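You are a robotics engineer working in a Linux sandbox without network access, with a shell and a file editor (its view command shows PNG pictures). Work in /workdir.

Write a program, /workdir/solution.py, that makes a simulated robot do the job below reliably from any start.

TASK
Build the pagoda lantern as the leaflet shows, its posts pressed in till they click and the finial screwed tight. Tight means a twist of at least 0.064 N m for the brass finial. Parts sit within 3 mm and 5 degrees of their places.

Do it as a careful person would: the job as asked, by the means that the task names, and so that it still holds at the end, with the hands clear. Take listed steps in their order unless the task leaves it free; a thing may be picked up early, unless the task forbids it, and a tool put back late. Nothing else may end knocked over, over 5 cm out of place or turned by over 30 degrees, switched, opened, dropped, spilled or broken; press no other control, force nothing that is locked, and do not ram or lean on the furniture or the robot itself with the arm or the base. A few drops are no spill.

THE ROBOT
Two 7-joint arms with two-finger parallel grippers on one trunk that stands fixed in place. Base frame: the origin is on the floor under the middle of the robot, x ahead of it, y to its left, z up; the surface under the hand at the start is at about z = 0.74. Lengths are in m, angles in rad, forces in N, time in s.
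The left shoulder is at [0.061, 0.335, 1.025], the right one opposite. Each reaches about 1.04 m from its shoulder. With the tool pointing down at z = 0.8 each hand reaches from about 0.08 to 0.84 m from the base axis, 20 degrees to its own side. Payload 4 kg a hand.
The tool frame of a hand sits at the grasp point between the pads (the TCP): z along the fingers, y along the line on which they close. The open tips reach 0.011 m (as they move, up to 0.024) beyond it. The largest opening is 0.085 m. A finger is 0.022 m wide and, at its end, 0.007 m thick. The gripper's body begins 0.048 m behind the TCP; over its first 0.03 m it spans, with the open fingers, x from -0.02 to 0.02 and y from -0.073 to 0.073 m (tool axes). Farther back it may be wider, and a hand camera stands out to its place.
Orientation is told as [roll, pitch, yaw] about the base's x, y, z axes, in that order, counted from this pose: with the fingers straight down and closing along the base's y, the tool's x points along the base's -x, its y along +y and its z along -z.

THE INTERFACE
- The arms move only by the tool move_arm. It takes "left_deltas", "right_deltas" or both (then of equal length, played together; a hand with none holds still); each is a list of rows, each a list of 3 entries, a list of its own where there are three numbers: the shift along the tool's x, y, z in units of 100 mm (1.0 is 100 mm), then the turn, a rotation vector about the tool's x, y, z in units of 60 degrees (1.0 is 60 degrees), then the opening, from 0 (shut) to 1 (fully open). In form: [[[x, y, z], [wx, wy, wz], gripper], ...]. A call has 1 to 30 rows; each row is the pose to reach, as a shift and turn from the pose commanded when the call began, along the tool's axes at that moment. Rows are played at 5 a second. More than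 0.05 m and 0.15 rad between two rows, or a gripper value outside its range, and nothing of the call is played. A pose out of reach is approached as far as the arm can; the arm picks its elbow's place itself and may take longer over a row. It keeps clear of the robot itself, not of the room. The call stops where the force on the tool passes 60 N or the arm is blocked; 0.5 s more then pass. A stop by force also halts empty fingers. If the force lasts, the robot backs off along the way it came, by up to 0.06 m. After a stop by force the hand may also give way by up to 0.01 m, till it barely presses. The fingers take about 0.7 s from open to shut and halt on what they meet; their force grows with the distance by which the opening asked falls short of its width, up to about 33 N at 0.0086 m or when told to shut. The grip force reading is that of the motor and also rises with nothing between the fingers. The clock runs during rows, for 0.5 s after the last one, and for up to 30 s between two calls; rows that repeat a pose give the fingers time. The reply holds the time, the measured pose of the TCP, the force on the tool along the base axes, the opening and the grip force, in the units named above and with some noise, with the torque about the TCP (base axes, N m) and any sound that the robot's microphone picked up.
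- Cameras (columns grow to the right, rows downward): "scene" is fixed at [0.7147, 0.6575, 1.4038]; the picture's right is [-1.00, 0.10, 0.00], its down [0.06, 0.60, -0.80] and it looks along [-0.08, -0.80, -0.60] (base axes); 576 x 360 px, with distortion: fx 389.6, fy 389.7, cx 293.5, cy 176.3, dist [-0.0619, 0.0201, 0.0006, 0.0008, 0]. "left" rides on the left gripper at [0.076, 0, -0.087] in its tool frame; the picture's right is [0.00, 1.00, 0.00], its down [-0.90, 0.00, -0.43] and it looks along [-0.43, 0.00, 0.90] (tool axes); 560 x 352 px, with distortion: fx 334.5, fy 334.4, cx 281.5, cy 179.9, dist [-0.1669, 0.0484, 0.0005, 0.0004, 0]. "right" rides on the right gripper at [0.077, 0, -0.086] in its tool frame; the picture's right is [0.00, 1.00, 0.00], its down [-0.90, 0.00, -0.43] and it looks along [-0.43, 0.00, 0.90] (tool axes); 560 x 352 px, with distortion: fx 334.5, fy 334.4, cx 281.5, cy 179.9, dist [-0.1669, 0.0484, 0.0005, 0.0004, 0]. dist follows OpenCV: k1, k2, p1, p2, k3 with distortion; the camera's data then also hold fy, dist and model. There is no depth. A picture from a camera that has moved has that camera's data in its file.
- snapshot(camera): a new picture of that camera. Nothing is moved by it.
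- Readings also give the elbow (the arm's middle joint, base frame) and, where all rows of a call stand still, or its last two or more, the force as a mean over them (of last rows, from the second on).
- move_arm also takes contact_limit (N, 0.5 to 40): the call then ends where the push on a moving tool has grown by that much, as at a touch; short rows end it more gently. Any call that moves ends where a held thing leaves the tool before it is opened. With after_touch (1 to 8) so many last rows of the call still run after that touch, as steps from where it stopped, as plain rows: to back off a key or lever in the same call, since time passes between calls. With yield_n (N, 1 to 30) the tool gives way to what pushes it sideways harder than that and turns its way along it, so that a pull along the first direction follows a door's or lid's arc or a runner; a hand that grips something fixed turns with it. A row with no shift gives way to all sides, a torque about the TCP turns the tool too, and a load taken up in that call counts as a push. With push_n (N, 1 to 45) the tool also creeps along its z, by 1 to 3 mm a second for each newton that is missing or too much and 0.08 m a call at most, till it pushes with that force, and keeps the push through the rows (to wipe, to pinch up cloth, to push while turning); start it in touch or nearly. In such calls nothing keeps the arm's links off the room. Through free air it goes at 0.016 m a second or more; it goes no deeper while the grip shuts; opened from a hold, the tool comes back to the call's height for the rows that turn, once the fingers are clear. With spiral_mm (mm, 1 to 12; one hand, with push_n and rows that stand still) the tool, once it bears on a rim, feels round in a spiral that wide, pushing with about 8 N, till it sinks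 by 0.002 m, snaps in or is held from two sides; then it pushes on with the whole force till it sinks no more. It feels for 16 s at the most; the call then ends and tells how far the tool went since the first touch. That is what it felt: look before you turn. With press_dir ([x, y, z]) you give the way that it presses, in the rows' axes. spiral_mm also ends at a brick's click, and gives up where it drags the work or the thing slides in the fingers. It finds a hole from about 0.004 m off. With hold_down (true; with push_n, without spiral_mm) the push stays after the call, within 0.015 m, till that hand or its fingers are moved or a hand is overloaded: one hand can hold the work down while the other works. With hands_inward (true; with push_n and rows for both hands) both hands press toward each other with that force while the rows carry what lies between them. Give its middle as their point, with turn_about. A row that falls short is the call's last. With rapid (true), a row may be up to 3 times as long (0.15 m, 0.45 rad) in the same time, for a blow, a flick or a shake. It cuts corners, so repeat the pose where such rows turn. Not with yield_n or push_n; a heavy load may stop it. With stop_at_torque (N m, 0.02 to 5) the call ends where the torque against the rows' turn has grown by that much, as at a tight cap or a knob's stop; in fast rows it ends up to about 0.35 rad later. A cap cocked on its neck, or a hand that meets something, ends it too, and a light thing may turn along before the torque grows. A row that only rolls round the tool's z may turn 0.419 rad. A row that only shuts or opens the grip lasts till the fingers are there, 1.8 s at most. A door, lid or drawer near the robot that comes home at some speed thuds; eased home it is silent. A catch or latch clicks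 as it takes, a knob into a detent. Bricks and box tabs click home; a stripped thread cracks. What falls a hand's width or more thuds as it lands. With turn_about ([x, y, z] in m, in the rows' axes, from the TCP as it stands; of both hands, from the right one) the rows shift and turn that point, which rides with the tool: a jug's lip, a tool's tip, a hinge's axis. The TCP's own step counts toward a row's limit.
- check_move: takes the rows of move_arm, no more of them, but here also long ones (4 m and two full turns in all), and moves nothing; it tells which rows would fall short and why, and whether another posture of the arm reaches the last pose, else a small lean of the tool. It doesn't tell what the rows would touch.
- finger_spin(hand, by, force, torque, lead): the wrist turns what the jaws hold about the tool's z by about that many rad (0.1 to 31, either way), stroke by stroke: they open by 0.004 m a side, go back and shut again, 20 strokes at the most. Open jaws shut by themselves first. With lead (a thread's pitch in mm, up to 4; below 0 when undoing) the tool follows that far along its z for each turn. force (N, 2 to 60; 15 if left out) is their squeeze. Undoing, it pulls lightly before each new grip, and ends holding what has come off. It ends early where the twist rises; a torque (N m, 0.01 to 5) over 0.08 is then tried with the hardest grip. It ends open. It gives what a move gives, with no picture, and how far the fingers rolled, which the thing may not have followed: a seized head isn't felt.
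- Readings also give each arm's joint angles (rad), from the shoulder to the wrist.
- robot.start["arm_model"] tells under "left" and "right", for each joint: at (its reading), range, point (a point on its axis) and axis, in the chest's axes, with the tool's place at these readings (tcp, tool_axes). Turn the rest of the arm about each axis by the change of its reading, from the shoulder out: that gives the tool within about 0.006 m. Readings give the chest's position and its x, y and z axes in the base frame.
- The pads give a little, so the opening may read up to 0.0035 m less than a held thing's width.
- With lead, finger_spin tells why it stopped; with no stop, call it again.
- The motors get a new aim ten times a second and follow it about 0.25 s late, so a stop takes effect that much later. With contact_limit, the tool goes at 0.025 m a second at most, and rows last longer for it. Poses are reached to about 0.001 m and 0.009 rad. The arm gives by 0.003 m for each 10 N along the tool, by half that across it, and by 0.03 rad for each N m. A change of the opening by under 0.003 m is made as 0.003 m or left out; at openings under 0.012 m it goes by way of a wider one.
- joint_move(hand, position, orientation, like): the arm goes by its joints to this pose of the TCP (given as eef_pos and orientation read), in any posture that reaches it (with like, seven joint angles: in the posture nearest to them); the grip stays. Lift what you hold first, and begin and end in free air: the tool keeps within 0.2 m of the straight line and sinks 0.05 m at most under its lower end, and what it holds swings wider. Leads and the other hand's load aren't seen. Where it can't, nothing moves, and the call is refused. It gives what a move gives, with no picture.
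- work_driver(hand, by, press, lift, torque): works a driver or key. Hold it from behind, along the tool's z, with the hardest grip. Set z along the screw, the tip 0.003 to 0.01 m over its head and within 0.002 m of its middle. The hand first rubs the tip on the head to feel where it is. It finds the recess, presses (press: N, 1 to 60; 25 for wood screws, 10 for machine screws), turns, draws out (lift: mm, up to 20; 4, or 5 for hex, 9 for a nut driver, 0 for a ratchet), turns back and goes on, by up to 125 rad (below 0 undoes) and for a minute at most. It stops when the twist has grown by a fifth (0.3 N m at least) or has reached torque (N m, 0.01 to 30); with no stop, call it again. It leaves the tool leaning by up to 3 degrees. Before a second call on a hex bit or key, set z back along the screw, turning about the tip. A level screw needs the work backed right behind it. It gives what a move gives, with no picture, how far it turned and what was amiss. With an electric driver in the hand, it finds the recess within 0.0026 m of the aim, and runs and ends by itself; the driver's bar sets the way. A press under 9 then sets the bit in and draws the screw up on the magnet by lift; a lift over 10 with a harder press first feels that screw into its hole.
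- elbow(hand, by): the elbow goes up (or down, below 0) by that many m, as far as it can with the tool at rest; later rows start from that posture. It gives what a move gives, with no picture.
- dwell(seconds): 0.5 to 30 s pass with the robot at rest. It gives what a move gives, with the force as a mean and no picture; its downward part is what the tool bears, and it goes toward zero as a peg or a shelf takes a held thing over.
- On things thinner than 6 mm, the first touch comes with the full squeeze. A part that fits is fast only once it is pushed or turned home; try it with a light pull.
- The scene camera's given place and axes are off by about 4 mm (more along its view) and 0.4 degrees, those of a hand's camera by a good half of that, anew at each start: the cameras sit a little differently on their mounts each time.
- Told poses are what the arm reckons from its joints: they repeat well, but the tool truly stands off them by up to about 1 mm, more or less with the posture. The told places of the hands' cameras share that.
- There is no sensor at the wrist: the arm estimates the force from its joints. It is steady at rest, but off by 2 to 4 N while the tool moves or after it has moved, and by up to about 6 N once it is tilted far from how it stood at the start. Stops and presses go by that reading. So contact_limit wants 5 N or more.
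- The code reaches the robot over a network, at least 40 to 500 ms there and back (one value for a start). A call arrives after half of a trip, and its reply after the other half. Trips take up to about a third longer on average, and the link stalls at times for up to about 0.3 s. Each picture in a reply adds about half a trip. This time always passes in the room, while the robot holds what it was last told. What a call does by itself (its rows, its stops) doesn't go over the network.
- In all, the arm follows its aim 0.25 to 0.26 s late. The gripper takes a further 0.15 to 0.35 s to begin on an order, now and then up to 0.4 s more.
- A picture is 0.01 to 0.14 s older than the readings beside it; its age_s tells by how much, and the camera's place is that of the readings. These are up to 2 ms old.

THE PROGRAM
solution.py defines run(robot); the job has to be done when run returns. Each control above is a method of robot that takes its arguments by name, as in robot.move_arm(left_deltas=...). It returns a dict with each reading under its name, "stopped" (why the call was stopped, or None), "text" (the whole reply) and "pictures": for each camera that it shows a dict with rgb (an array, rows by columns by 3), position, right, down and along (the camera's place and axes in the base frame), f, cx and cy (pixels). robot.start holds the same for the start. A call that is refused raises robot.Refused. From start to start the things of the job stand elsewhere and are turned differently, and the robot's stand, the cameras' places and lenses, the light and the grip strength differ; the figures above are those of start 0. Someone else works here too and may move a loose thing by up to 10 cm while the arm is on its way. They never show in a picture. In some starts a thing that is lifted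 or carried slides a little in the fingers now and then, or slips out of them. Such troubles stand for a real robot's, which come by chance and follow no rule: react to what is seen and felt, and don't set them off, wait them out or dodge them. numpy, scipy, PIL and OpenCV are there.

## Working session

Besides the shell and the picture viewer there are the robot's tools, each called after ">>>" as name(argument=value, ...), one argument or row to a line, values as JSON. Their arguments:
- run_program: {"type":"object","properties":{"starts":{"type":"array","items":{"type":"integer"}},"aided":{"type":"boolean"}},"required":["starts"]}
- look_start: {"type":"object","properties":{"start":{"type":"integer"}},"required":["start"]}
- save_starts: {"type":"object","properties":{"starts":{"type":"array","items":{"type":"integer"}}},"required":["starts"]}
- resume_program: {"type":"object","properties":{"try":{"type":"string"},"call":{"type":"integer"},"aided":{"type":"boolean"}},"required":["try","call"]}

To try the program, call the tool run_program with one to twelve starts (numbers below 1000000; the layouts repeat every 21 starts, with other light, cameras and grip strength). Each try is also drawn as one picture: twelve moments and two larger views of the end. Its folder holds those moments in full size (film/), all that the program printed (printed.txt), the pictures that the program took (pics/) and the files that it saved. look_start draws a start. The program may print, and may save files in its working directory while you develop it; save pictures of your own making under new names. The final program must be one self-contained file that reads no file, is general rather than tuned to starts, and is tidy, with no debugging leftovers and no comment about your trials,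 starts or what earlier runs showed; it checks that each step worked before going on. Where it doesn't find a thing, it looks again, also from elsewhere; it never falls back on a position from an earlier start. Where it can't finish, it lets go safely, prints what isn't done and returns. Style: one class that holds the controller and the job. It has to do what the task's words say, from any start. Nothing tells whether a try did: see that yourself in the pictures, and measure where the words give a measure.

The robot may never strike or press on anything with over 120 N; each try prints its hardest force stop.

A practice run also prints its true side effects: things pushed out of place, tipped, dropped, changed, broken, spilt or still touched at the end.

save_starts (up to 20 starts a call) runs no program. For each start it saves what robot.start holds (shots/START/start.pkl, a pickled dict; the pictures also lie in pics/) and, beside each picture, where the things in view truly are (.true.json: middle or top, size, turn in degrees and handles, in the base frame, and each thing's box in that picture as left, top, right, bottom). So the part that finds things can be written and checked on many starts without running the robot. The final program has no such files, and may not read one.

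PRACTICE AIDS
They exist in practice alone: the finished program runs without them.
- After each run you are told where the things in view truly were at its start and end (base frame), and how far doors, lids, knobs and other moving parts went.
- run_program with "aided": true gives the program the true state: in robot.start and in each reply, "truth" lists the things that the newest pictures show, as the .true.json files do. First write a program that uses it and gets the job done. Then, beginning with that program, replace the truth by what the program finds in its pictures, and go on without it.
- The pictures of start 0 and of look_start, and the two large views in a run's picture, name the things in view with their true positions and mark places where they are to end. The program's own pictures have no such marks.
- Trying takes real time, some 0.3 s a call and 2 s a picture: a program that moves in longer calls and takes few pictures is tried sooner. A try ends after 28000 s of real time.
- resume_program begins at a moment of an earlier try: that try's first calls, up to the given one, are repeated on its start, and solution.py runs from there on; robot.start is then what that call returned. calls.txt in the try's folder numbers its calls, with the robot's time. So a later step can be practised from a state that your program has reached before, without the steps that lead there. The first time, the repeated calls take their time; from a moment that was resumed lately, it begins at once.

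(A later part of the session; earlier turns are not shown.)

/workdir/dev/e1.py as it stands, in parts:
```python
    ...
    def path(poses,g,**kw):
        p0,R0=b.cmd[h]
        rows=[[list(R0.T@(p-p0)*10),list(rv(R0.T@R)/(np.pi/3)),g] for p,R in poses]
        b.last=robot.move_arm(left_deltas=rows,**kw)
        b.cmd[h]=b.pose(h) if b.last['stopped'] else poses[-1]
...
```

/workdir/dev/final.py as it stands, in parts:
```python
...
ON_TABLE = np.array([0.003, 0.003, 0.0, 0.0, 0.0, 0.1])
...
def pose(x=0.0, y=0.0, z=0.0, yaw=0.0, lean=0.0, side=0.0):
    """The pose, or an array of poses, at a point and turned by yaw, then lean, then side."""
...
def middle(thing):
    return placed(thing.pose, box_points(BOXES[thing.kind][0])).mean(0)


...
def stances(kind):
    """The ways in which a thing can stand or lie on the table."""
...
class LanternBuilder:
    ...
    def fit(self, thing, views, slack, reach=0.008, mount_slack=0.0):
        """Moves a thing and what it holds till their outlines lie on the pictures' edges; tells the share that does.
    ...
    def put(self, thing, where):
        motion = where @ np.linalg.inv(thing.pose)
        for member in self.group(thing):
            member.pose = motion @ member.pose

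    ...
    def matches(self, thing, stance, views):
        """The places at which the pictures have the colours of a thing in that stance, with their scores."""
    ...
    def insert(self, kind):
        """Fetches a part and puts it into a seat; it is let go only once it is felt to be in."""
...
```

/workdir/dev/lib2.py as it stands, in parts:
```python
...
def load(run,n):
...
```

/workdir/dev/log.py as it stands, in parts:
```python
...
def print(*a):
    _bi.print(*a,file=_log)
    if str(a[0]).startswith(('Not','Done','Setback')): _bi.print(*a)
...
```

```bash
cd /workdir; cat src/c_plan.py src/d3_fallen.py; cat dev/log.py dev/lib2.py
```

```text
    # ---------------------------------------------------------------- planning

    def strain(self, hand, tools, least_bend=0.2):
        """How awkward each pose of the tool is for an arm; infinite where it is out of reach."""
        x, y, z, point = np.moveaxis(tools[..., :3, :], -1, 0)
        span = point - WRIST * z - self.shoulder[hand]
        reach, along = np.linalg.norm(span, axis=-1), unit(span)
        down = unit(along * along[..., 2:] - UP)
        cosine = np.clip((FOREARM ** 2 + reach ** 2 - UPPER_ARM ** 2) / (2 * FOREARM * reach), -1, 1)[..., None]
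        forearm = cosine * along + np.sqrt(1 - cosine ** 2) * down
        bend = np.arccos(np.clip((forearm * z).sum(-1), -1, 1))
        roll = np.arctan2((forearm * y).sum(-1), (forearm * x).sum(-1))
        level = np.cross(along, down)
        twist = np.arctan2((z * level).sum(-1), (z * np.cross(level, forearm)).sum(-1))
        lean, side = np.arcsin(np.clip(x[..., 2], -1, 1)), np.arcsin(np.clip(y[..., 2], -1, 1))
        cost = ((np.maximum(reach - 0.68, 0) / 0.04) ** 2 + (np.maximum(reach - 0.722, 0) / 0.002) ** 2
                + (roll / 2.2) ** 2 + (twist / 1.5) ** 2 + (np.maximum(0.8 - bend, 0) / 0.4) ** 2
                + ((lean - 0.2) / 0.5) ** 2 + (side / 0.1) ** 2)
        possible = ((reach < self.reach) & (reach > 0.32) & (bend > least_bend) & (bend < 1.92) & (abs(roll) < 2.6)
                    & (abs(twist) < 1.9) & (z[..., 2] < -0.45) & (lean > -0.66) & (abs(side) < 0.2))
        return np.where(possible, cost, np.inf)

    def heights(self, things):
        """The map of how high things stand on the table."""
        heights = self.clutter.copy()
        solids = [placed(thing.pose, box_points(box)) for thing in things for box in BOXES[thing.kind]]
        for corners in sorted(solids, key=lambda corners: corners[:, 2].max()):
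            cells = np.round((corners[:, 1::-1] - MAP_CORNER[::-1]) / CELL * 16).astype(np.int32)
            cv2.fillConvexPoly(heights, cv2.convexHull(cells), float(corners[:, 2].max()), shift=4)
        return np.maximum(heights, self.clutter)

    @staticmethod
    def padded(heights, margin):
        """A map of heights that has grown by a margin to all sides."""
        size = 2 * int(margin / CELL) + 1
        return cv2.dilate(heights, np.ones((size, size), np.uint8)) + margin

    @staticmethod
    def headroom(tools, points, heights):
        """How far the tool could sink from each pose before one of the points meets the map."""
        spots = placed(tools.astype(np.float32), points.astype(np.float32))
        return (spots[..., 2] - look_up(heights, spots)).min(-1)

    def crowding(self, tools, opening, things):
        """The cost of standing so near to the things; infinite where the hand would touch them."""
        fingers, body = hand_points(opening)
        heights = self.heights(things)
        cost = np.zeros(len(tools))
        for margin, price in ((0.0025, np.inf), (0.005, 2.0), (0.009, 1.0)):
            fine, wide = self.padded(heights, margin), self.padded(heights, margin + 0.004)
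            fine[fine < TABLE + margin + 0.001] = TABLE + 0.002
            open_yet = np.flatnonzero(cost == 0)
            for part in np.array_split(open_yet, len(open_yet) // 2000 + 1):
                near = np.minimum(self.headroom(tools[part], fingers, fine), self.headroom(tools[part], body, wide))
                cost[part[near < 0]] = price
        return cost

    def arch(self, hand, start, end, points, heights):
        """Poses that lead from the start to above the end, no higher than the points need to clear the map."""
        ground = np.concatenate([[start], self.line(hand, start, end, 0.008, 0.045)])
        needed = ground[:, 2, 3] - np.minimum(self.headroom(ground, points, heights), 0)
        ramps = 0.012 * abs(np.subtract.outer(*[np.arange(len(ground))] * 2))
        needed = (needed - ramps).max(1)
        needed = np.minimum(np.maximum.accumulate(needed), np.maximum.accumulate(needed[::-1])[::-1])
        top = raised(ground, needed - ground[:, 2, 3])
        final = raised(end, max(-self.headroom(end, points, heights), 0))
        return np.array([*self.line(hand, start, top[0], 0.02), *top[:-1:3], top[-1],
                         *self.line(hand, top[-1], final, 0.025)])

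    def route(self, hand, start, end, things, held=None, opening=None):
        """Poses that lead over all things to above the end, by a detour where the arm needs one."""
        heights = self.padded(self.heights(things), 0.013)
        if held:
            boxes = [placed(np.linalg.inv(held.grip), box_points(box, 5)) for box in BOXES[held.thing.kind]]
            points, heights = np.vstack([*hand_points(GRIPS[held.thing.kind].gap), *boxes]), heights + held.slide
        else:
            points = np.vstack(hand_points(self.opening[hand]) + hand_points(opening or self.opening[hand]))
        direct = self.arch(hand, start, end, points, heights)
        if np.isfinite(self.strain(hand, direct)).all():
            return direct
        for share, lean in ((0.5, 0.4), (0.0, 0.4), (1.0, 0.4)):
            between = start + share * (end - start)
            stop = tool(*between[:2, 3], max(start[2, 3], end[2, 3]), self.bearing(hand, between), lean)
            first = self.arch(hand, start, stop, points, heights)
            detour = np.concatenate([first, self.arch(hand, first[-1], end, points, heights)])
            if np.isfinite(self.strain(hand, detour)).all():
                return detour
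        return direct

    @staticmethod
    def grips(kind, stance):
        """Poses of the tool that would hold a thing that stands or lies like this, in the thing's frame.

        A lying post may also be held crosswise anywhere down its length.
        """
        rule = GRIPS[kind]
        downs = np.arange(0.0, 0.09, 0.0135) if kind == "post" and not upright(stance) else [0.0]
        ways, leans, downs = np.meshgrid(np.arange(rule.ways) * 2 * np.pi / rule.ways, np.arange(-31, 32) / 10, downs)
        tip = fingertip(rule.width)
        points = stance @ tool(z=rule.height - downs, yaw=ways, lean=leans)[(downs == 0) | (abs(np.sin(leans)) > 0.8)]
        ahead, aside, along = points[:, 2, :3].T
        points = points[(ahead > -0.6) & (abs(aside) < 0.2) & (along < -np.cos(rule.lean))]
        tools = points @ pose(z=rule.depth - tip)
        lowest = placed(tools, box_points((PAD, rule.gap / 2 + 0.007, tip, tip)))[..., 2].min(-1)
        foot = stance[2, 3] if upright(stance) else points[:, 2, 3] - rule.width / 2
        return np.linalg.inv(stance) @ raised(tools, np.maximum(foot + rule.floor - lowest, 0))

    def handling(self, kind, poses, grips, things, deeper=0.0):
        """The cost of holding a thing among others and lifting it off, for each hand, pose of the thing and grip."""
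        tools, lift = poses[:, None] @ grips, 0.132 + deeper if kind == "pane" else 0.06
        cost = np.array([self.strain(hand, tools) + self.strain(hand, raised(tools, lift)) for hand in HANDS]) / 2
        usable = np.isfinite(cost).any(0)
        cost[:, usable] += self.crowding(tools[usable], GRIPS[kind].gap, things)
        return cost

    def onward(self, kind, poses, goals, later, things):
        """The least cost of moving a thing from each of these poses to a goal, with the goal's later cost."""
        if not len(poses) or not len(goals):
            return np.full(len(poses), np.inf)
        grips = self.grips(kind, poses[0])
        putting = (self.handling(kind, goals, grips, things) + later[:, None]).min(1)
        usable = np.isfinite(putting).any(0)
        cost = self.handling(kind, poses, grips[usable], things) + putting[:, None, usable]
        return cost.min((0, 2), initial=np.inf)

    def plan(self, choices, goals, things, later=None):
        """The easiest way to take one of the choices to one of the goals, or None."""
        options, panes = [], [thing for thing in choices if thing.kind == "pane"]
        for thing, deeper in [(thing, 0.0) for thing in choices] + [(pane, DEEPER) for pane in panes]:
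            others = [other for other in things if other is not thing]
            grips = raised(self.grips(thing.kind, thing.pose), -deeper)
            taking = self.handling(thing.kind, thing.pose[None], grips, others, deeper)
            usable = np.isfinite(taking).any((0, 1))
            grips = grips[usable]
            cost = taking[..., usable] + self.handling(thing.kind, goals, grips, others, deeper) - 3 * deeper / DEEPER
            if later is not None:
                cost += later[:, None]
            for index in np.argsort(cost, axis=None)[:min(60, np.isfinite(cost).sum())]:
                hand, goal, grip = np.unravel_index(index, cost.shape)
                options.append(Record(cost=cost[hand, goal, grip], hand=HANDS[hand], thing=thing, others=others,
                                      goal=goal, grip=grips[grip], slide=SLIDE + deeper))
        for plan in sorted(options, key=lambda option: option.cost):
            take, put = plan.thing.pose @ plan.grip, goals[plan.goal] @ plan.grip
            if np.isfinite(self.strain(plan.hand, self.route(plan.hand, take, put, plan.others, plan))).all():
                return plan
        return None

    def easiest(self, tools, things=None):
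        """The hand, and the pose among these, that suit best for work with shut fingers."""
        crowded = 0.0 if things is None else self.crowding(tools, 0.0, things)
        costs = np.array([self.strain(hand, raised(tools, 0.02)) + crowded for hand in HANDS])
        if not np.isfinite(costs).any():
            raise Setback("a place is out of reach")
        hand, index = np.unravel_index(costs.argmin(), costs.shape)
        return HANDS[hand], tools[index]

    @staticmethod
    def loose(kind, things):
        """The things of a kind that are not on the plinth, which is the first of all things."""
        return [thing for thing in things if thing.kind == kind and thing.holder is not things[0]]

    def free_seats(self, kind, things):
        """The seats of a kind that are still empty, in the plinth's frame."""
        plinth = things[0]
        taken = [thing.pose for thing in things if thing.kind == kind and thing.holder is plinth]
        return [seat for seat in seats(kind) if all(distance(plinth.pose @ seat[0], other) > 0.02 for other in taken)]

    def next_plan(self, parts, things):
        """The way to fill the hardest free seat that one of these like parts can fill at one go, or None."""
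        kind, plans = parts[0].kind, []
        choices = [part for part in parts if upright(part.pose) or kind == "post"]
        for seat in self.free_seats(kind, things):
            plan = self.plan(choices, things[0].pose @ seat, things)
            if plan:
                plans.append(Record(**vars(plan), seat=seat[plan.goal]))
        return max(plans, key=lambda plan: plan.cost, default=None)

    def rehearse(self, place):
        """Plans the lantern with its plinth at a place: the hardest step's cost, and all things after it."""
        planner = copy(self)
        things, hardest, planner.reach = deepcopy(self.things), 0.0, REACH - SPARE_REACH
        things[0].pose = place
        for kind in ("post", "votive", "pane", "roof"):
            for thing in self.loose(kind, things):
                plan = Record(thing=thing, seat=seats(kind)[0][0], cost=0.0)
                if kind in ("post", "pane"):
                    plan = planner.next_plan(self.loose(kind, things), things)
                if plan is None:
                    return np.inf, things
                plan.thing.pose, plan.thing.holder, hardest = place @ plan.seat, things[0], max(hardest, plan.cost)
        return hardest, things

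    def plinth_places(self):
        """Clear places near the plinth, those first from which its sides are easiest to reach."""
        plinth = self.plinth
        shifts = [(0.0, 0.0)] + [(r * np.cos(a), r * np.sin(a)) for r in (0.015, 0.03, 0.044, 0.07, 0.1)
                                 for a in np.arange(12) * np.pi / 6]
        moves = np.array([(*shift, turn) for shift in shifts for turn in (0, -0.15, 0.15, -0.3, 0.3, -0.45, 0.45)])
        places = pose(moves[:, 0], moves[:, 1]) @ plinth.pose @ pose(yaw=moves[:, 2])
        size = np.hypot(moves[:, 0], moves[:, 1])
        cost = 15 * size + 10 * (size > 0.045) + abs(moves[:, 2])
        grips = tool(z=GRIPS["pane"].height + 0.13, lean=np.arange(7) / 10)
        cost += np.max([np.min([self.strain(hand, places[:, None, None] @ seat[:, None] @ grips).min((1, 2))
                                for hand in HANDS], 0) for seat in seats("pane")], 0)
        others = self.heights([thing for thing in self.things if thing is not plinth])
        outline = box_points(BOXES["plinth"][0], 15)
        for margin, price in ((0.02, 0.5), (0.006, np.inf)):
            cost[self.headroom(places, outline, self.padded(others, margin)) < -margin - 0.002] += price
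        return places[np.argsort(cost)[:np.isfinite(cost).sum()]]

    def spots(self, things, count=14):
        """Points of the bare table with much room round them, and not far from the robot or the plinth."""
        free = self.bare & (self.heights(things) <= TABLE)
        room = cv2.distanceTransform(np.pad(free, 1).astype(np.uint8), cv2.DIST_L2, 5)[1:-1, 1:-1] * CELL
        points = MAP_CORNER + CELL * np.dstack(np.indices(MAP_SIZE))
        stretch = np.min([np.linalg.norm(points - self.shoulder[hand][:2], axis=-1) for hand in HANDS], 0) - 0.68
        detour = np.linalg.norm(points - self.plinth.pose[:2, 3], axis=-1) - 0.4
        score = np.minimum(room, 0.08) - 0.5 * np.maximum(stretch, 0) - 0.2 * np.maximum(detour, 0)
        score[room < 0.035] = -np.inf
        spots = []
        while len(spots) < count and np.isfinite(score).any():
            spots.append(points[np.unravel_index(score.argmax(), MAP_SIZE)])
            score[np.linalg.norm(points - spots[-1], axis=-1) < 0.03] = -np.inf
        if not spots:
            raise Setback("there is no room on the table")
        return np.array(spots)

    def stopovers(self, thing, goals, others):
        """Poses on the table by way of which a thing can get to the goals among others, and the cost from each."""
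        around = others + [other for other in self.things if other is not thing]
        x, y = self.spots(around).T[:, :, None]
        floor = self.padded(self.heights(around), 0.008)

        def spread(stance):
            poses = (pose(x, y, 0.0, np.arange(16) * np.pi / 8) @ stance).reshape(-1, 4, 4)
            return poses, self.headroom(poses, box_points(BOXES[thing.kind][0], 9), floor) > -0.018

        def usable(poses, clear, cost):
            keep = clear & np.isfinite(cost)
            return poses[keep], cost[keep] + STOPOVER

        poses, cost = goals, np.zeros(len(goals))
        if thing.kind not in ("post", "pane"):
            standing, clear = spread(pose(z=TABLE))
            alike = 16 if GRIPS[thing.kind].ways > 4 else 1
            onward = np.repeat(self.onward(thing.kind, standing[::alike], poses, cost, others), alike)
            poses, cost = usable(standing, clear, onward)
        if not upright(thing.pose):
            lying, clear = spread(stances(thing.kind)[-1])
            lying, further = usable(lying, clear, self.onward(thing.kind, lying, poses, cost, others))
            poses, cost = np.concatenate([poses, lying]), np.concatenate([cost, further])
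        return poses[cost > 0], cost[cost > 0]

    # ---------------------------------------------------------------- finding a part that has fallen

    def surplus(self, thing, view):
        """A picture that is 1 where it has a thing's colour, 0 where something else accounts for that, else -1."""
        colour = SHAPES[thing.kind][0].colour
        covered = {name: np.zeros(view.rgb.shape[:2], np.uint8) for name in (colour, "hand")}
        for frame, solids in self.scene(view, [thing])[1:]:
            for piece in solids:
                if piece.colour in covered:
                    pixels = project(view, self.camera(view), placed(frame, piece.points)).round().astype(np.int32)
                    cv2.fillConvexPoly(covered[piece.colour], cv2.convexHull(pixels), 1)
        picture = 2 * likeness(view.rgb * self.balance[view.hand], colour) - 1
        picture = np.minimum(picture, ~binary_dilation(covered[colour], iterations=2))
        return np.where(covered["hand"], 0, picture).astype(np.float32)

    def search(self, thing, views):
        """The resting pose, near where a thing was last held, in which it best covers the surplus of its colour."""
        pictures, random = [self.surplus(thing, view) for view in views], np.random.default_rng(0)
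        ground = self.heights([other for other in self.things if other is not thing])
        body = solid("", np.vstack([piece.points for piece in SHAPES[thing.kind]]))
        points = random.uniform(body.points.min(0), body.points.max(0), (500, 3))
        points = points[(points @ body.planes[:, :3].T + body.planes[:, 3]).max(1) < 0][:100]
        centre = points.mean(0)
        points -= centre

        def seen(spots):
            for view, picture in zip(views, pictures):
                pixels = project(view, self.camera(view), spots).astype(np.float32)
                yield cv2.remap(picture, pixels, None, cv2.INTER_LINEAR), pixels - pixels.mean(1, keepdims=True)

        def scores(poses):
            cover = sum(values.mean(1) * np.sqrt(abs(np.linalg.det(pixels.transpose(0, 2, 1) @ pixels)))
                        for values, pixels in seen(placed(poses, points)))
            return cover * (1 - 20 * np.minimum(abs(self.headroom(poses, points, ground)), 0.02))

        floor = MAP_POINTS[np.linalg.norm(MAP_POINTS[..., :2] - thing.last_held, axis=-1) < SCATTER]
        spots = floor + (TABLE + np.arange(1, 28)[:, None, None] * 0.008) * UP
        seeds = spots.reshape(-1, 3)[np.argsort(-sum(values for values, _ in seen(spots)), axis=None)[:200]]
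        yaw, roll = random.uniform(0, 2 * np.pi, (2, 6000))
        lean = np.clip(random.uniform(-1, 2, 6000), 0, 1) * np.pi / 2
        poses = pose(*random.choice(seeds, 6000).T, yaw, lean) @ pose(*random.choice(points, 6000).T, roll)
        sizes = np.outer(np.linspace(0, 1, 20), np.repeat([0.01, 0.25], 3))
        for spread in np.geomspace(1, 0.05, 12):
            best = poses[np.argsort(-scores(poses))[:100]]
            steps = spread * sizes * random.normal(size=(100, 20, 6))
            poses = (best[:, None] @ pose(*np.moveaxis(steps, -1, 0))).reshape(-1, 4, 4)
        return best[0] @ pose(*-centre)

    def pin_down(self, thing, views):
        """Fits a roughly placed thing either end up, and tells the share of its outline that the pictures show.

        The votive's ends look alike; its top is taken to point up, or away from where it fell.
        """
        away, fits = middle(thing) - (*thing.last_held, TABLE - 0.05), []
        ends = sorted([thing.pose, thing.pose @ pose(z=BOXES[thing.kind][0][3], lean=np.pi)],
                      key=lambda end: -end[:3, 2] @ away)
        for end in ends[:1 if thing.kind == "votive" else 2]:
            for roll in (0.0, 0.5, 1.0):
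                thing.pose = end @ pose(yaw=roll)
                fits.append((self.fit(thing, views, ANYHOW, 0.01), thing.pose))
        share, best = max(fits, key=lambda fit: fit[0])
        if upright(best):
            thing.pose = pose(*best[:3, 3], yaw_of(best))
            if not self.locate(thing, views, SLIDING, least=share - 0.05):
                thing.pose = best
        else:
            thing.pose = pose(*best[:3, 3], np.arctan2(-best[1, 2], -best[0, 2]), np.arccos(best[2, 2]))
        return share

    def recover(self, thing, views):
        """Looks for a part round where it was last held, however it lies, and tells whether it was found."""
        if thing.last_held is None or thing.kind in ("plinth", "pane"):
            return False
        thing.pose = self.search(thing, views)
        return (self.pin_down(thing, views) > 0.4
                and self.pin_down(thing, views + self.views_round(self.nearest_hand(thing), thing)) > 0.6)


import pickle as _pk, time as _tm, builtins as _bi
_log=open('log.txt','w',buffering=1); _S=Record(n=0,truth=[],b=None,depth=0)
np.set_printoptions(suppress=True,linewidth=200)
def print(*a):
    _bi.print(*a,file=_log)
    if str(a[0]).startswith(('Not','Done','Setback')): _bi.print(*a)
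def _wrap(name,show):
    f=getattr(LanternBuilder,name)
    def g(self,*a,**k):
        _S.b=self; r=f(self,*a,**k); s=show(self,r,*a,**k)
        if s: print('%6.1f'%self.reading['time_s'],name,s)
        return r
    setattr(LanternBuilder,name,g)
def _call(self,r,control,**k):
    if control=='snapshot': return
    x=[l[:110] for l in self.reading['text'].split('\n') if not l.startswith(('left_','right_','left j','right j','chest','time_s')) and 'changed by as much' not in l and 'grown by' not in l]
    return x and control+' '+str(x)
_wrap('call',_call)
_q=open('q.txt','w',buffering=1)
def _cq(s,r,control,**k):
    h=k.get('hand') or k.get('camera') or ('left' if 'left_deltas' in k else 'right')
    _bi.print(h,s.reading['time_s'],*s.reading[h+'_joint angles'],*tool_numbers(s.measured(h)).round(4),s.reading[h+'_opening'],*s.reading[h+'_contact_force'],file=_q)
_wrap('call',_cq)
_NAMES={'lantern plinth':'plinth','grooved post':'post','post block':'post block','fretwork pane':'pane','pane block':'pane block','pink votive':'votive','pagoda roof':'roof','brass finial':'finial'}
class _Robot:
    def __init__(s,r): s._r=r
    def __getattr__(s,n): return getattr(s._r,n)
    def snapshot(s,**k):
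        r=s._r.snapshot(**k); _S.truth=r.get('truth') or []; return r
def _look(s,v,hand):
    _S.n+=1; v.n=_S.n; v.truth=_S.truth
    _pk.dump(dict(view={**vars(v),'rgb':v.rgb.astype(np.uint8)},time=s.reading['time_s'],mount=dict(s.mount),balance=dict(s.balance),
      things=[(t.kind,t.pose,None if t.holder is None else [o is t.holder for o in s.things].index(True),t.home) for t in s.things],
      held=s.held and ([o is s.held.thing for o in s.things].index(True),s.held.grip)),open('v%03d.pkl'%_S.n,'wb'))
_wrap('look',_look)
def _err(t,views):
    c=placed(t.pose,np.array([[0,0,BOXES[t.kind][-1][3]/2]]))[0]
    ts=[x for v in views for x in v.truth if _NAMES.get(x['name'])==t.kind]
    if not ts: return ''
    x=min(ts,key=lambda x:np.linalg.norm(c-x['centre'])); return 'err %s tilt %s'%(((c-x['centre'])*1e3).round(1),x['tilt'])
_fit=LanternBuilder.fit
def _f(s,t,views,slack,*a,**k):
    b=t.pose; q=_fit(s,t,views,slack,*a,**k)
    if (q>0.3 or len(views)==1) and slack is not ANYHOW: print('%6.1f'%s.reading['time_s'],'  fit v%d'%views[-1].n,t.kind,'q %.2f'%q,'d',((t.pose[:3,3]-b[:3,3])*1e3).round(1),_err(t,views))
    return q
LanternBuilder.fit=_f
_wrap('calibrate',lambda s,r,v:' '.join('%s %s %s'%(h,(s.mount[h][:3,3]*1e3).round(1),(Rotation.from_matrix(s.mount[h][:3,:3]).as_rotvec()*1e3).round(1)) for h in HANDS))
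def _map(s,r,v):
    h=s.heights(s.things); im=np.dstack([np.clip((h-TABLE)*1700,0,255),s.bare*120,(s.clutter>TABLE)*160]).astype(np.uint8); cv2.imwrite('map%03d.png'%_S.n,im[::-1,::-1])
    _pk.dump(dict(things=[(t.kind,t.pose,None if t.holder is None else [o is t.holder for o in s.things].index(True),t.home) for t in s.things],clutter=s.clutter,bare=s.bare,shoulder=s.shoulder),open('state%03d.pk'%_S.n,'wb'))
    return 'cpu %.0f'%_tm.process_time()
_wrap('map_table',_map)
_wrap('take',lambda s,r,p:'%s %s %s cost %.1f %s op %.4f cpu %.0f'%(p.thing.kind,p.hand,r,p.cost,tool_numbers(s.aim[p.hand]).round(3).tolist(),s.reading[p.hand+'_opening'],_tm.process_time()))
_wrap('descend',lambda s,r,g:'short %.1f off %s'%(r*1e3,(((s.measured(s.held.hand)@np.linalg.inv(s.held.grip))[:2,3]-g[:2,3])*1e3).round(1)))
_wrap('lower',lambda s,r,*a:'%s short %.1f %s'%(s.held.thing.kind,r*1e3,tool_numbers(s.aim[s.held.hand]).round(3).tolist()))
_wrap('press',lambda s,r,p,*a:'%s height %.1f %s'%(p.kind,r*1e3,s.clicked))
_wrap('push',lambda s,r,h,f,*a,**k:'%s F %s'%(f,s.reading[h+'_contact_force']))
_wrap('put_aside',lambda s,r,t,*a:'%s -> %s %s up %.2f'%(t.kind,r,t.pose[:3,3].round(3),t.pose[2,2]))
_wrap('bring_plinth_into_reach',lambda s,r:'%s %.2f cpu %.0f'%(s.plinth.pose[:3,3].round(3),yaw_of(s.plinth.pose),_tm.process_time()))
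_wrap('unwind',lambda s,r,h:'%s q %s'%(h,s.reading[h+'_joint angles']))
_wrap('pin_down',lambda s,r,t,v:'%s %.2f up %.2f %s %s'%(t.kind,r,t.pose[2,2],middle(t).round(3),_err(t,v)))
_wrap('find',lambda s,r,t,v:s.bare is not None and '%s %s'%(t.kind,r))
_run=run
def run(robot):
    try: _run(_Robot(robot))
    except Exception:
        import traceback; print(traceback.format_exc()); _bi.print('CRASH',traceback.format_exc()[-300:])
import sys,pickle,os,glob
os.environ['OMP_NUM_THREADS']='1'
sys.path.insert(0,'/workdir/dev')
import numpy as np, cv2
np.set_printoptions(suppress=True,linewidth=200,precision=4)
import final as F
from final import *
def load(run,n):
    d=pickle.load(open('/workdir/runs/%s/v%03d.pkl'%(run,n),'rb'))
    v=Record(**d['view']); v.rgb=v.rgb.astype(np.float32)
    b=LanternBuilder.__new__(LanternBuilder)
    b.things=[Record(kind=k,pose=p,holder=h,home=m,last_held=None,short=0) for k,p,h,m in d['things']]
    for t in b.things:
        if t.holder is not None: t.holder=b.things[t.holder]
    b.plinth=b.things[0]; b.mount=d['mount']; b.balance=d['balance']; b.reading={'time_s':d['time']}
    b.held=d['held'] and Record(hand=v.hand,thing=b.things[d['held'][0]],grip=d['held'][1])
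    return b,v
def draw(b,v,things,scale=2,col=(0,0,255)):
    im=cv2.resize(v.rgb.astype(np.uint8)[...,::-1],None,fx=scale,fy=scale,interpolation=cv2.INTER_CUBIC).copy()
    m=b.outline(v,things)
    for p in m.pixels: cv2.circle(im,tuple(int(x) for x in ((p+.5)*scale-.5).round()),1,col,-1)
    return im
```

```bash
cd /workdir; ls runs | tail -30; grep -n "finial\|Setback\|descend" runs/026_start65/log.txt | tail -50
```

```text
023_start40
024_start42
024_start43
024_start44
024_start45
024_start46
024_start47
024_start48
024_start49
025_start43
025_start45
025_start46
025_start48
025_start49
025_start50
025_start51
025_start52
025_start53
026_start54
026_start55
026_start56
026_start57
026_start58
026_start59
026_start60
026_start61
026_start63
026_start64
026_start65
026_start66
9:  85.3   fit v8 finial q 0.36 d [-1.3 -1.6 -0. ] err [-5.9 -4.1 -0.7] tilt 85
10:  85.3   fit v8 finial q 0.95 d [ 1.   1.5 -0. ] err [ 1.1  0.2 -0.7] tilt 85
13: 113.7   fit v17 finial q 0.90 d [-0.6  0.1 -0. ] err [ 0.6  0.1 -0.7] tilt 85
14: 119.3   fit v18 finial q 0.69 d [ 0.3 -0.6 -0. ] err [ 0.2 -0.2  0.2] tilt 86
15: 119.3 take finial right True cost 14.5 [0.816, 0.0, 0.769, 0.581, 0.43, -0.0] op 0.0269 cpu 27
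16: 128.2 descend short -0.0 off [-0.2  0.3]
17: 128.2 lower finial short -0.0 [0.615, -0.321, 0.769, 1.575, 0.433, -0.002]
18: 131.6 put_aside finial -> True [ 0.616 -0.34   0.751] up 0.10
24:Setback: the post slipped out of the fingers
30: 179.2   fit v28 finial q 0.88 d [ 4.7 -2.  -0. ] err [ 1.2 -1.  -0.7] tilt 82
39: 212.5 descend short 0.6 off [-0.2 -0.2]
49: 253.2 descend short 0.2 off [0.1 0.1]
59: 301.0 descend short 9.4 off [-0.3 -0.6]
72: 352.2 descend short 0.9 off [-0.1 -0.1]
83: 396.7 descend short 0.4 off [ 0.5 -0.3]
92: 428.0 descend short 0.7 off [-0.1  0.2]
101: 455.7 descend short 0.4 off [-0.3 -0.4]
110: 488.1 descend short 0.4 off [-0. -0.]
119: 515.9 descend short -0.1 off [-0.4 -0.5]
128: 555.2 descend short 0.6 off [1.  0.3]
132: 566.5   fit v66 finial q 0.83 d [-0.6  0.9 -0. ] err [ 0.7 -0.1 -0.7] tilt 82
133: 572.2   fit v67 finial q 0.54 d [ 0.6  1.7 -0. ] err [1.6 2.2 0.2] tilt 83
134: 572.2 take finial right True cost 9.5 [0.62, -0.315, 0.769, 1.592, -0.57, -0.0] op 0.0269 cpu 53
135: 585.0 descend short 4.1 off [0.6 0.4]
136: 585.0 lower finial short 4.1 [0.763, -0.296, 0.77, -0.795, 0.894, 0.008]
137: 588.3 put_aside finial -> True [ 0.772 -0.308  0.74 ] up 1.00
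138: 591.4   fit v68 finial q 1.00 d [ 1.8 -1.4  0. ] err [ 1.8 -0.4  0. ] tilt 0
139: 597.2   fit v69 finial q 0.59 d [-0.4 -0.4  0. ] err [ 1.2 -0.8 -0.2] tilt 0
140: 597.2 take finial right True cost 0.0 [0.772, -0.309, 0.77, 0.076, 0.2, 0.0] op 0.0269 cpu 54
141: 602.3   fit v70 finial q 0.84 d [1.1 0.4 2.1] err [ 1.6 -0.2  1.4] tilt 1
144: 606.6 descend short 2.2 off [ 0.8 -0.2]
147: 623.9 lower finial short 2.5 [0.66, -0.019, 0.975, 0.437, 0.208, 0.005]
148: 625.6   fit v71 finial q 0.49 d [-1.3 -0.6 -1.5] err [ 1.  -0.6 -0.2] tilt 1
151: 632.5 descend short 11.3 off [-0.2  0.6]
154: 648.9 lower finial short 0.8 [0.658, -0.021, 0.974, 0.343, 0.201, 0.002]
156:Setback: the plinth is no longer where it was
162: 705.1   fit v81 finial q 0.92 d [-0.6 -0.2 -0. ] err [ 0.7  0.1 -0. ] tilt 0
```

```bash
cd /workdir; grep -n "finial\|Setback" runs/026_start56/log.txt | head -30; cat dev/t_slides.py
```

```text
9:  80.7   fit v8 finial q 0.33 d [1.2 0.7 0. ] err [  26.8 -742.3   -0.7] tilt 85
10:  80.7   fit v8 finial q 0.31 d [-3.7  0.5 -0. ] err [-4.8  6.1 -0.7] tilt 85
11:  80.7   fit v8 finial q 0.42 d [  3.2 -11.1  -0. ] err [  28.2 -748.1    6. ] tilt 85
12:  80.7   fit v8 finial q 0.48 d [ 2.6  7.  -0. ] err [ 2.   0.  -0.7] tilt 85
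13:  80.7   fit v8 finial q 0.32 d [-1.8 -3.4  0. ] err [  24.8 -750.4   -0.7] tilt 85
14:  80.7   fit v8 finial q 0.45 d [ 4.2 -0.8  0. ] err [1.2 2.2 6. ] tilt 85
15:  80.7   fit v8 finial q 0.31 d [-4.1  4.6 -0. ] err [ 235.9 -398.2   -0.7] tilt 85
16:  80.7   fit v8 finial q 0.30 d [ 5.9 -4.3  0. ] err [ 238.9 -401.3    6. ] tilt 85
17:  80.7   fit v8 finial q 0.37 d [ 3.1 -7.1  0. ] err [ 236.1 -584.1    6. ] tilt 85
18:  80.7   fit v8 finial q 0.44 d [ 7.  -2.2 -0. ] err [ 238.1 -523.4   -0.7] tilt 85
19:  80.7   fit v8 finial q 0.35 d [ 0.7 -6.7 -0. ] err [ 238.4 -463.6   -0.7] tilt 85
20:  80.7   fit v8 finial q 0.41 d [ 4.8 -4.7 -0. ] err [ 237.6 -584.3   -0.7] tilt 85
21:  80.7   fit v8 finial q 0.34 d [ 3.4 -5.5  0. ] err [ 236.4 -522.5    6. ] tilt 85
22:  80.7   fit v8 finial q 0.38 d [ 1.  -1.9  0. ] err [ 242.  -654.9    6. ] tilt 85
24:Setback: the finial is not to be seen
30: 131.5   fit v24 finial q 0.39 d [4.8 0.3 0. ] err [  27.2 -742.8   -0.7] tilt 85
31: 131.5   fit v24 finial q 0.38 d [ 6.6 -2.5  0. ] err [  30.8 -749.5   -0.7] tilt 85
32: 131.5   fit v24 finial q 0.33 d [ 1.7  3.5 -0. ] err [-3.4  6.8 -0.7] tilt 85
33: 131.5   fit v24 finial q 0.45 d [  3.4 -12.    0. ] err [  28.4 -749.     6. ] tilt 85
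34: 131.5   fit v24 finial q 0.57 d [-5.1  6.8 -0. ] err [ 1.1  0.5 -0.7] tilt 85
35: 131.5   fit v24 finial q 0.37 d [ 3.9 -0.3  0. ] err [0.9 2.7 6. ] tilt 85
36: 131.5   fit v24 finial q 0.43 d [ 5.6 -6.9 -0. ] err [ 238.3 -402.9   -0.7] tilt 85
37: 131.5   fit v24 finial q 0.31 d [ 5.5 -3.  -0. ] err [ 238.5 -400.     6. ] tilt 85
38: 131.5   fit v24 finial q 0.33 d [ 3.4 -6.6  0. ] err [ 236.4 -583.6    6. ] tilt 85
39: 131.5   fit v24 finial q 0.40 d [ 2.7 -5.8 -0. ] err [ 237.3 -464.    -0.7] tilt 85
40: 131.5   fit v24 finial q 0.47 d [ 2.9 -5.6  0. ] err [ 237.4 -524.    -0.7] tilt 85
41: 131.5   fit v24 finial q 0.42 d [ 1.9 -6.6  0. ] err [ 237.  -584.6   -0.7] tilt 85
42: 131.5   fit v24 finial q 0.38 d [ 5.4 -8.2  0. ] err [ 238.4 -465.2    6. ] tilt 85
43: 131.5   fit v24 finial q 0.31 d [ 9.2 -1.1 -0. ] err [ 243.7 -530.1   -0.7] tilt 85
44: 131.5   fit v24 finial q 0.31 d [ 4.6 -4.4 -0. ] err [ 237.6 -521.4    6. ] tilt 85
from lib2 import *
N={'plinth':'lantern plinth','post':'grooved post','pane':'fretwork pane','votive':'pink votive','roof':'pagoda roof','finial':'brass finial'}
import collections
tot=collections.Counter()
for run in sorted(glob.glob('/workdir/runs/02[0356]_*')):
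    run=os.path.basename(run); prev=None
    for f in sorted(glob.glob('/workdir/runs/%s/v*.pkl'%run)):
        n=int(f[-7:-4]); d=pickle.load(open(f,'rb'))
        if not d['held']: prev=None; continue
        k,p,_,_=d['things'][d['held'][0]]
        c=placed(p,np.array([[0,0,BOXES[k][-1][3]/2]]))[0]
        ts=[x for x in d['view']['truth'] if x['name']==N[k]]
        if not ts: continue
        x=min(ts,key=lambda x:np.linalg.norm(c-x['centre'])); e=(np.array(x['centre'])-c)*1e3
        if prev==d['held'][0]:
            tot[k]+=1
            if np.linalg.norm(e)>3.0 or (x['tilt']>2 and p[2,2]>.99): print(run,n,k,e.round(1),'tilt',x['tilt'],'op',d['view']['opening'])
        prev=d['held'][0]
print(tot)
```

```bash
cd /workdir; sed -n 138,170p runs/026_start65/log.txt; cat > /tmp/t1.py <<'E'
import sys; sys.path.insert(0,'/workdir/dev')
from lib2 import *
b,v=load('026_start56',8)
import glob
ims=[]
for n in range(1,9):
    b,v=load('026_start56',n)
    ims.append(v.rgb.astype(np.uint8)[...,::-1])
cv2.imwrite('/workdir/view/t1.png',np.vstack([np.hstack(ims[i:i+2]) for i in (0,2,4,6)]))
E
python3 /tmp/t1.py
```

```text
 591.4   fit v68 finial q 1.00 d [ 1.8 -1.4  0. ] err [ 1.8 -0.4  0. ] tilt 0
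 597.2   fit v69 finial q 0.59 d [-0.4 -0.4  0. ] err [ 1.2 -0.8 -0.2] tilt 0
 597.2 take finial right True cost 0.0 [0.772, -0.309, 0.77, 0.076, 0.2, 0.0] op 0.0269 cpu 54
 602.3   fit v70 finial q 0.84 d [1.1 0.4 2.1] err [ 1.6 -0.2  1.4] tilt 1
 602.3   fit v70 plinth q 0.92 d [ 0.  -0.1  0. ] err [ 2.  -0.5  0.5] tilt 0
 602.3   fit v70 roof q 0.93 d [-0.  0. -0.] err [ 1.  -0.5 -0.5] tilt 0
 606.6 descend short 2.2 off [ 0.8 -0.2]
 623.9 call move_arm ['the right tool went since the first touch: [0.0042, 0.0036, 0.0002]']
 623.9 push 8 F [-5.8, 0.8, 6.5]
 623.9 lower finial short 2.5 [0.66, -0.019, 0.975, 0.437, 0.208, 0.005]
 625.6   fit v71 finial q 0.49 d [-1.3 -0.6 -1.5] err [ 1.  -0.6 -0.2] tilt 1
 625.6   fit v71 plinth q 0.70 d [-4.  -8.6  0. ] err [ -5.  -11.1   0.5] tilt 0
 625.6   fit v71 roof q 0.70 d [-0.  0. -0.] err [ -5.1  -3.1 -18.5] tilt 1
 632.5 descend short 11.3 off [-0.2  0.6]
 648.9 call move_arm ['the right tool went since the first touch: [0.0072, 0.0094, -0.0102]', 'stopped in row 3 (right hand): it sank and bears again, or is held from two sides; the commanded pose is now t']
 648.9 push 8 F [-2.1, -1.7, -1.0]
 648.9 lower finial short 0.8 [0.658, -0.021, 0.974, 0.343, 0.201, 0.002]
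 653.9   fit v72 plinth q 0.31 d [2.4 6.  0. ] err [-2.6 -5.1  0.5] tilt 0
Setback: the plinth is no longer where it was
 689.1   fit v80 plinth q 0.83 d [ 6.1 10.2  0. ] err [ 1.1 -0.8  0.5] tilt 0
 689.1   fit v80 post block q 0.93 d [-0.5 -0.2  0. ] err [ 1.4 -0.2 -0. ] tilt 0
 689.1   fit v80 pane block q 0.96 d [0.5 0.4 0. ] err [ 1.2 -0.1  0. ] tilt 0
 689.1 map_table cpu 61
 705.1   fit v81 plinth q 0.91 d [0.2 0.1 0. ] err [ 1.3 -0.7  0.5] tilt 0
 705.1   fit v81 finial q 0.92 d [-0.6 -0.2 -0. ] err [ 0.7  0.1 -0. ] tilt 0
 753.5 call move_arm ['stopped in row 4 (right hand): the torque grew by the amount asked; the commanded pose is now the measured one']
 760.5 call move_arm ['stopped in row 3 (right hand): the torque grew by the amount asked; the commanded pose is now the measured one']
 780.7 call move_arm ['stopped in row 3 (right hand): the torque grew by the amount asked; the commanded pose is now the measured one']
 813.5 call move_arm ['stopped in row 12 (right hand): the torque grew by the amount asked; the commanded pose is now the measured on']
 833.5 call move_arm ['stopped in row 3 (right hand): the torque grew by the amount asked; the commanded pose is now the measured one']
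 844.1 call move_arm ['stopped in row 17 (right hand): the torque grew by the amount asked; the commanded pose is now the measured on']
 959.7 call move_arm ['stopped in row 17 (right hand): the torque grew by the amount asked; the commanded pose is now the measured on']
 975.6 call finger_spin ['fingers rolled: 0.035', 'strokes: 2', 'stopped: the twist at the wrist rose to the torque asked for']
```

View /workdir/view/t1.png

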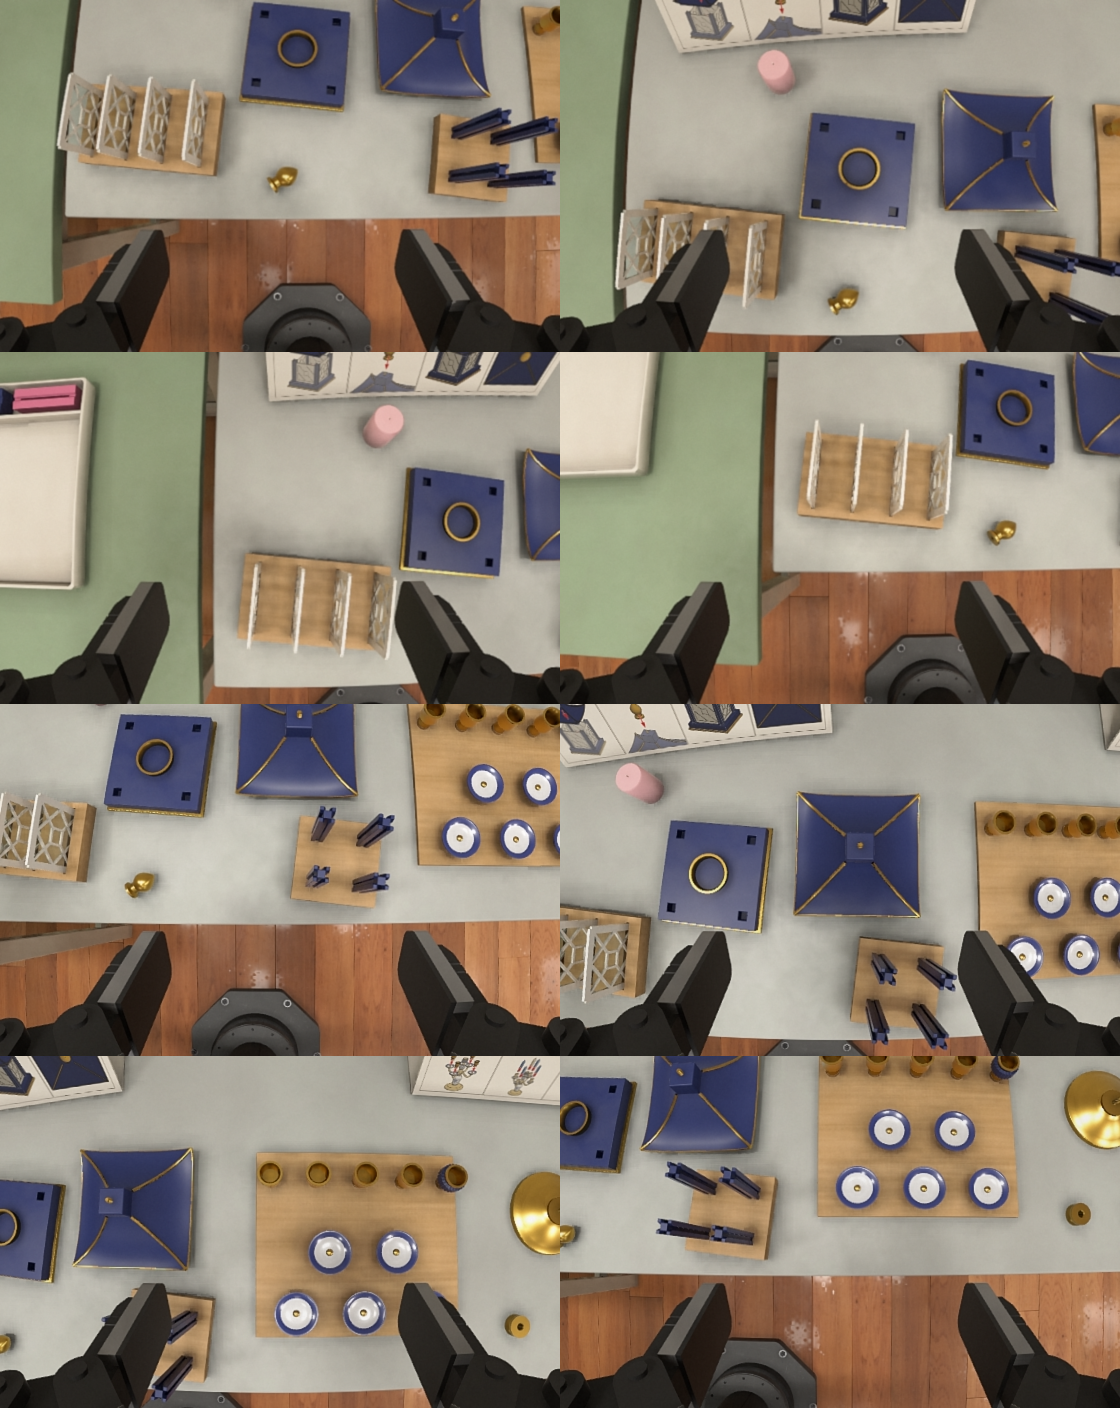

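```bash
cd /workdir; cat > /tmp/t2.py <<'E'
import sys; sys.path.insert(0,'/workdir/dev')
from lib2 import *
def go(run,first,at):
    b,_=load(run,at)
    views=[load(run,n)[1] for n in range(first,first+8)]
    t=[t for t in b.things if t.kind=='finial'][0]
    tr=[x for v in views for x in v.truth if x['name']=='brass finial'][0]; print(run,tr['centre'],tr.get('turn'))
    ms=[m for st in stances('finial') for m in b.matches(t,st,views)]
    for s,w in sorted(ms,key=lambda m:-m[0])[:8]:
        b.put(t,w); out=[]
        for k in range(3):
            q=b.fit(t,views,ON_TABLE,0.01); out.append('%.2f %s %.2f'%(q,middle(t).round(3),np.arctan2(t.pose[1,2],t.pose[0,2])))
        print('%.2f'%s,w[:3,3].round(3),'%.2f'%np.arctan2(w[1,2],w[0,2]),out)
go('026_start56',1,17)
go('026_start56',17,25)
E
python3 /tmp/t2.py
```

```text
026_start56 [0.551, 0.093, 0.754] None
0.95 [ 0.576 -0.67   0.751] 1.57 ['0.33 [ 0.578 -0.649  0.753] 1.54', '0.33 [ 0.578 -0.649  0.753] 1.54', '0.39 [ 0.578 -0.649  0.753] 1.53']
0.95 [0.556 0.08  0.751] 1.96 ['0.31 [0.546 0.099 0.753] 1.90', '0.33 [0.546 0.1   0.753] 1.92', '0.31 [0.546 0.1   0.753] 1.98']
0.95 [ 0.576 -0.644  0.74 ] 0.00 ['0.42 [ 0.579 -0.655  0.76 ] 2.61', '0.44 [ 0.58  -0.655  0.76 ] 2.59', '0.45 [ 0.58  -0.655  0.76 ] 2.55']
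0.95 [ 0.576 -0.644  0.74 ] 0.00 ['0.42 [ 0.579 -0.655  0.76 ] 1.56', '0.44 [ 0.58  -0.655  0.76 ] 1.54', '0.45 [ 0.58  -0.655  0.76 ] 1.50']
0.95 [ 0.576 -0.644  0.74 ] 0.00 ['0.42 [ 0.579 -0.655  0.76 ] 1.66', '0.44 [ 0.58  -0.655  0.76 ] 1.64', '0.45 [ 0.58  -0.655  0.76 ] 1.60']
0.95 [ 0.576 -0.644  0.74 ] 0.00 ['0.42 [ 0.579 -0.655  0.76 ] 3.03', '0.44 [ 0.58  -0.655  0.76 ] 3.01', '0.45 [ 0.58  -0.655  0.76 ] 2.97']
0.94 [0.552 0.106 0.751] -1.57 ['0.48 [0.553 0.093 0.753] -1.65', '0.50 [0.553 0.093 0.753] -1.66', '0.51 [0.553 0.093 0.753] -1.65']
0.93 [ 0.576 -0.634  0.751] -1.57 ['0.32 [ 0.576 -0.657  0.753] -1.49', '0.34 [ 0.579 -0.665  0.753] -1.53', '0.34 [ 0.579 -0.665  0.753] -1.52']
026_start56 [0.551, 0.093, 0.754] None
0.96 [ 0.576 -0.67   0.751] 1.57 ['0.39 [ 0.578 -0.65   0.753] 1.70', '0.44 [ 0.578 -0.65   0.753] 1.87', '0.44 [ 0.577 -0.65   0.753] 1.94']
0.94 [ 0.576 -0.634  0.751] -1.57 ['0.38 [ 0.582 -0.656  0.753] -1.61', '0.35 [ 0.579 -0.665  0.753] -1.60', '0.36 [ 0.579 -0.664  0.753] -1.56']
0.94 [0.558 0.081 0.751] 2.06 ['0.33 [0.548 0.1   0.753] 2.24', '0.34 [0.548 0.1   0.753] 2.33', '0.33 [0.548 0.098 0.753] 2.46']
0.92 [ 0.576 -0.644  0.74 ] 0.00 ['0.45 [ 0.579 -0.656  0.76 ] 2.51', '0.42 [ 0.58  -0.656  0.76 ] 2.46', '0.44 [ 0.58  -0.656  0.76 ] 2.41']
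0.92 [ 0.576 -0.644  0.74 ] 0.00 ['0.45 [ 0.579 -0.656  0.76 ] 0.00', '0.42 [ 0.58  -0.656  0.76 ] 0.00', '0.44 [ 0.58  -0.656  0.76 ] 0.00']
0.92 [ 0.576 -0.644  0.74 ] 0.00 ['0.45 [ 0.579 -0.656  0.76 ] 0.00', '0.42 [ 0.58  -0.656  0.76 ] 0.00', '0.44 [ 0.58  -0.656  0.76 ] 0.00']
0.92 [ 0.576 -0.644  0.74 ] 0.00 ['0.45 [ 0.579 -0.656  0.76 ] 0.00', '0.42 [ 0.58  -0.656  0.76 ] 0.00', '0.44 [ 0.58  -0.656  0.76 ] 0.00']
0.88 [0.552 0.106 0.751] -1.57 ['0.57 [0.552 0.094 0.753] -1.31', '0.92 [0.551 0.093 0.753] -1.02', '0.92 [0.551 0.093 0.753] -1.02']
```

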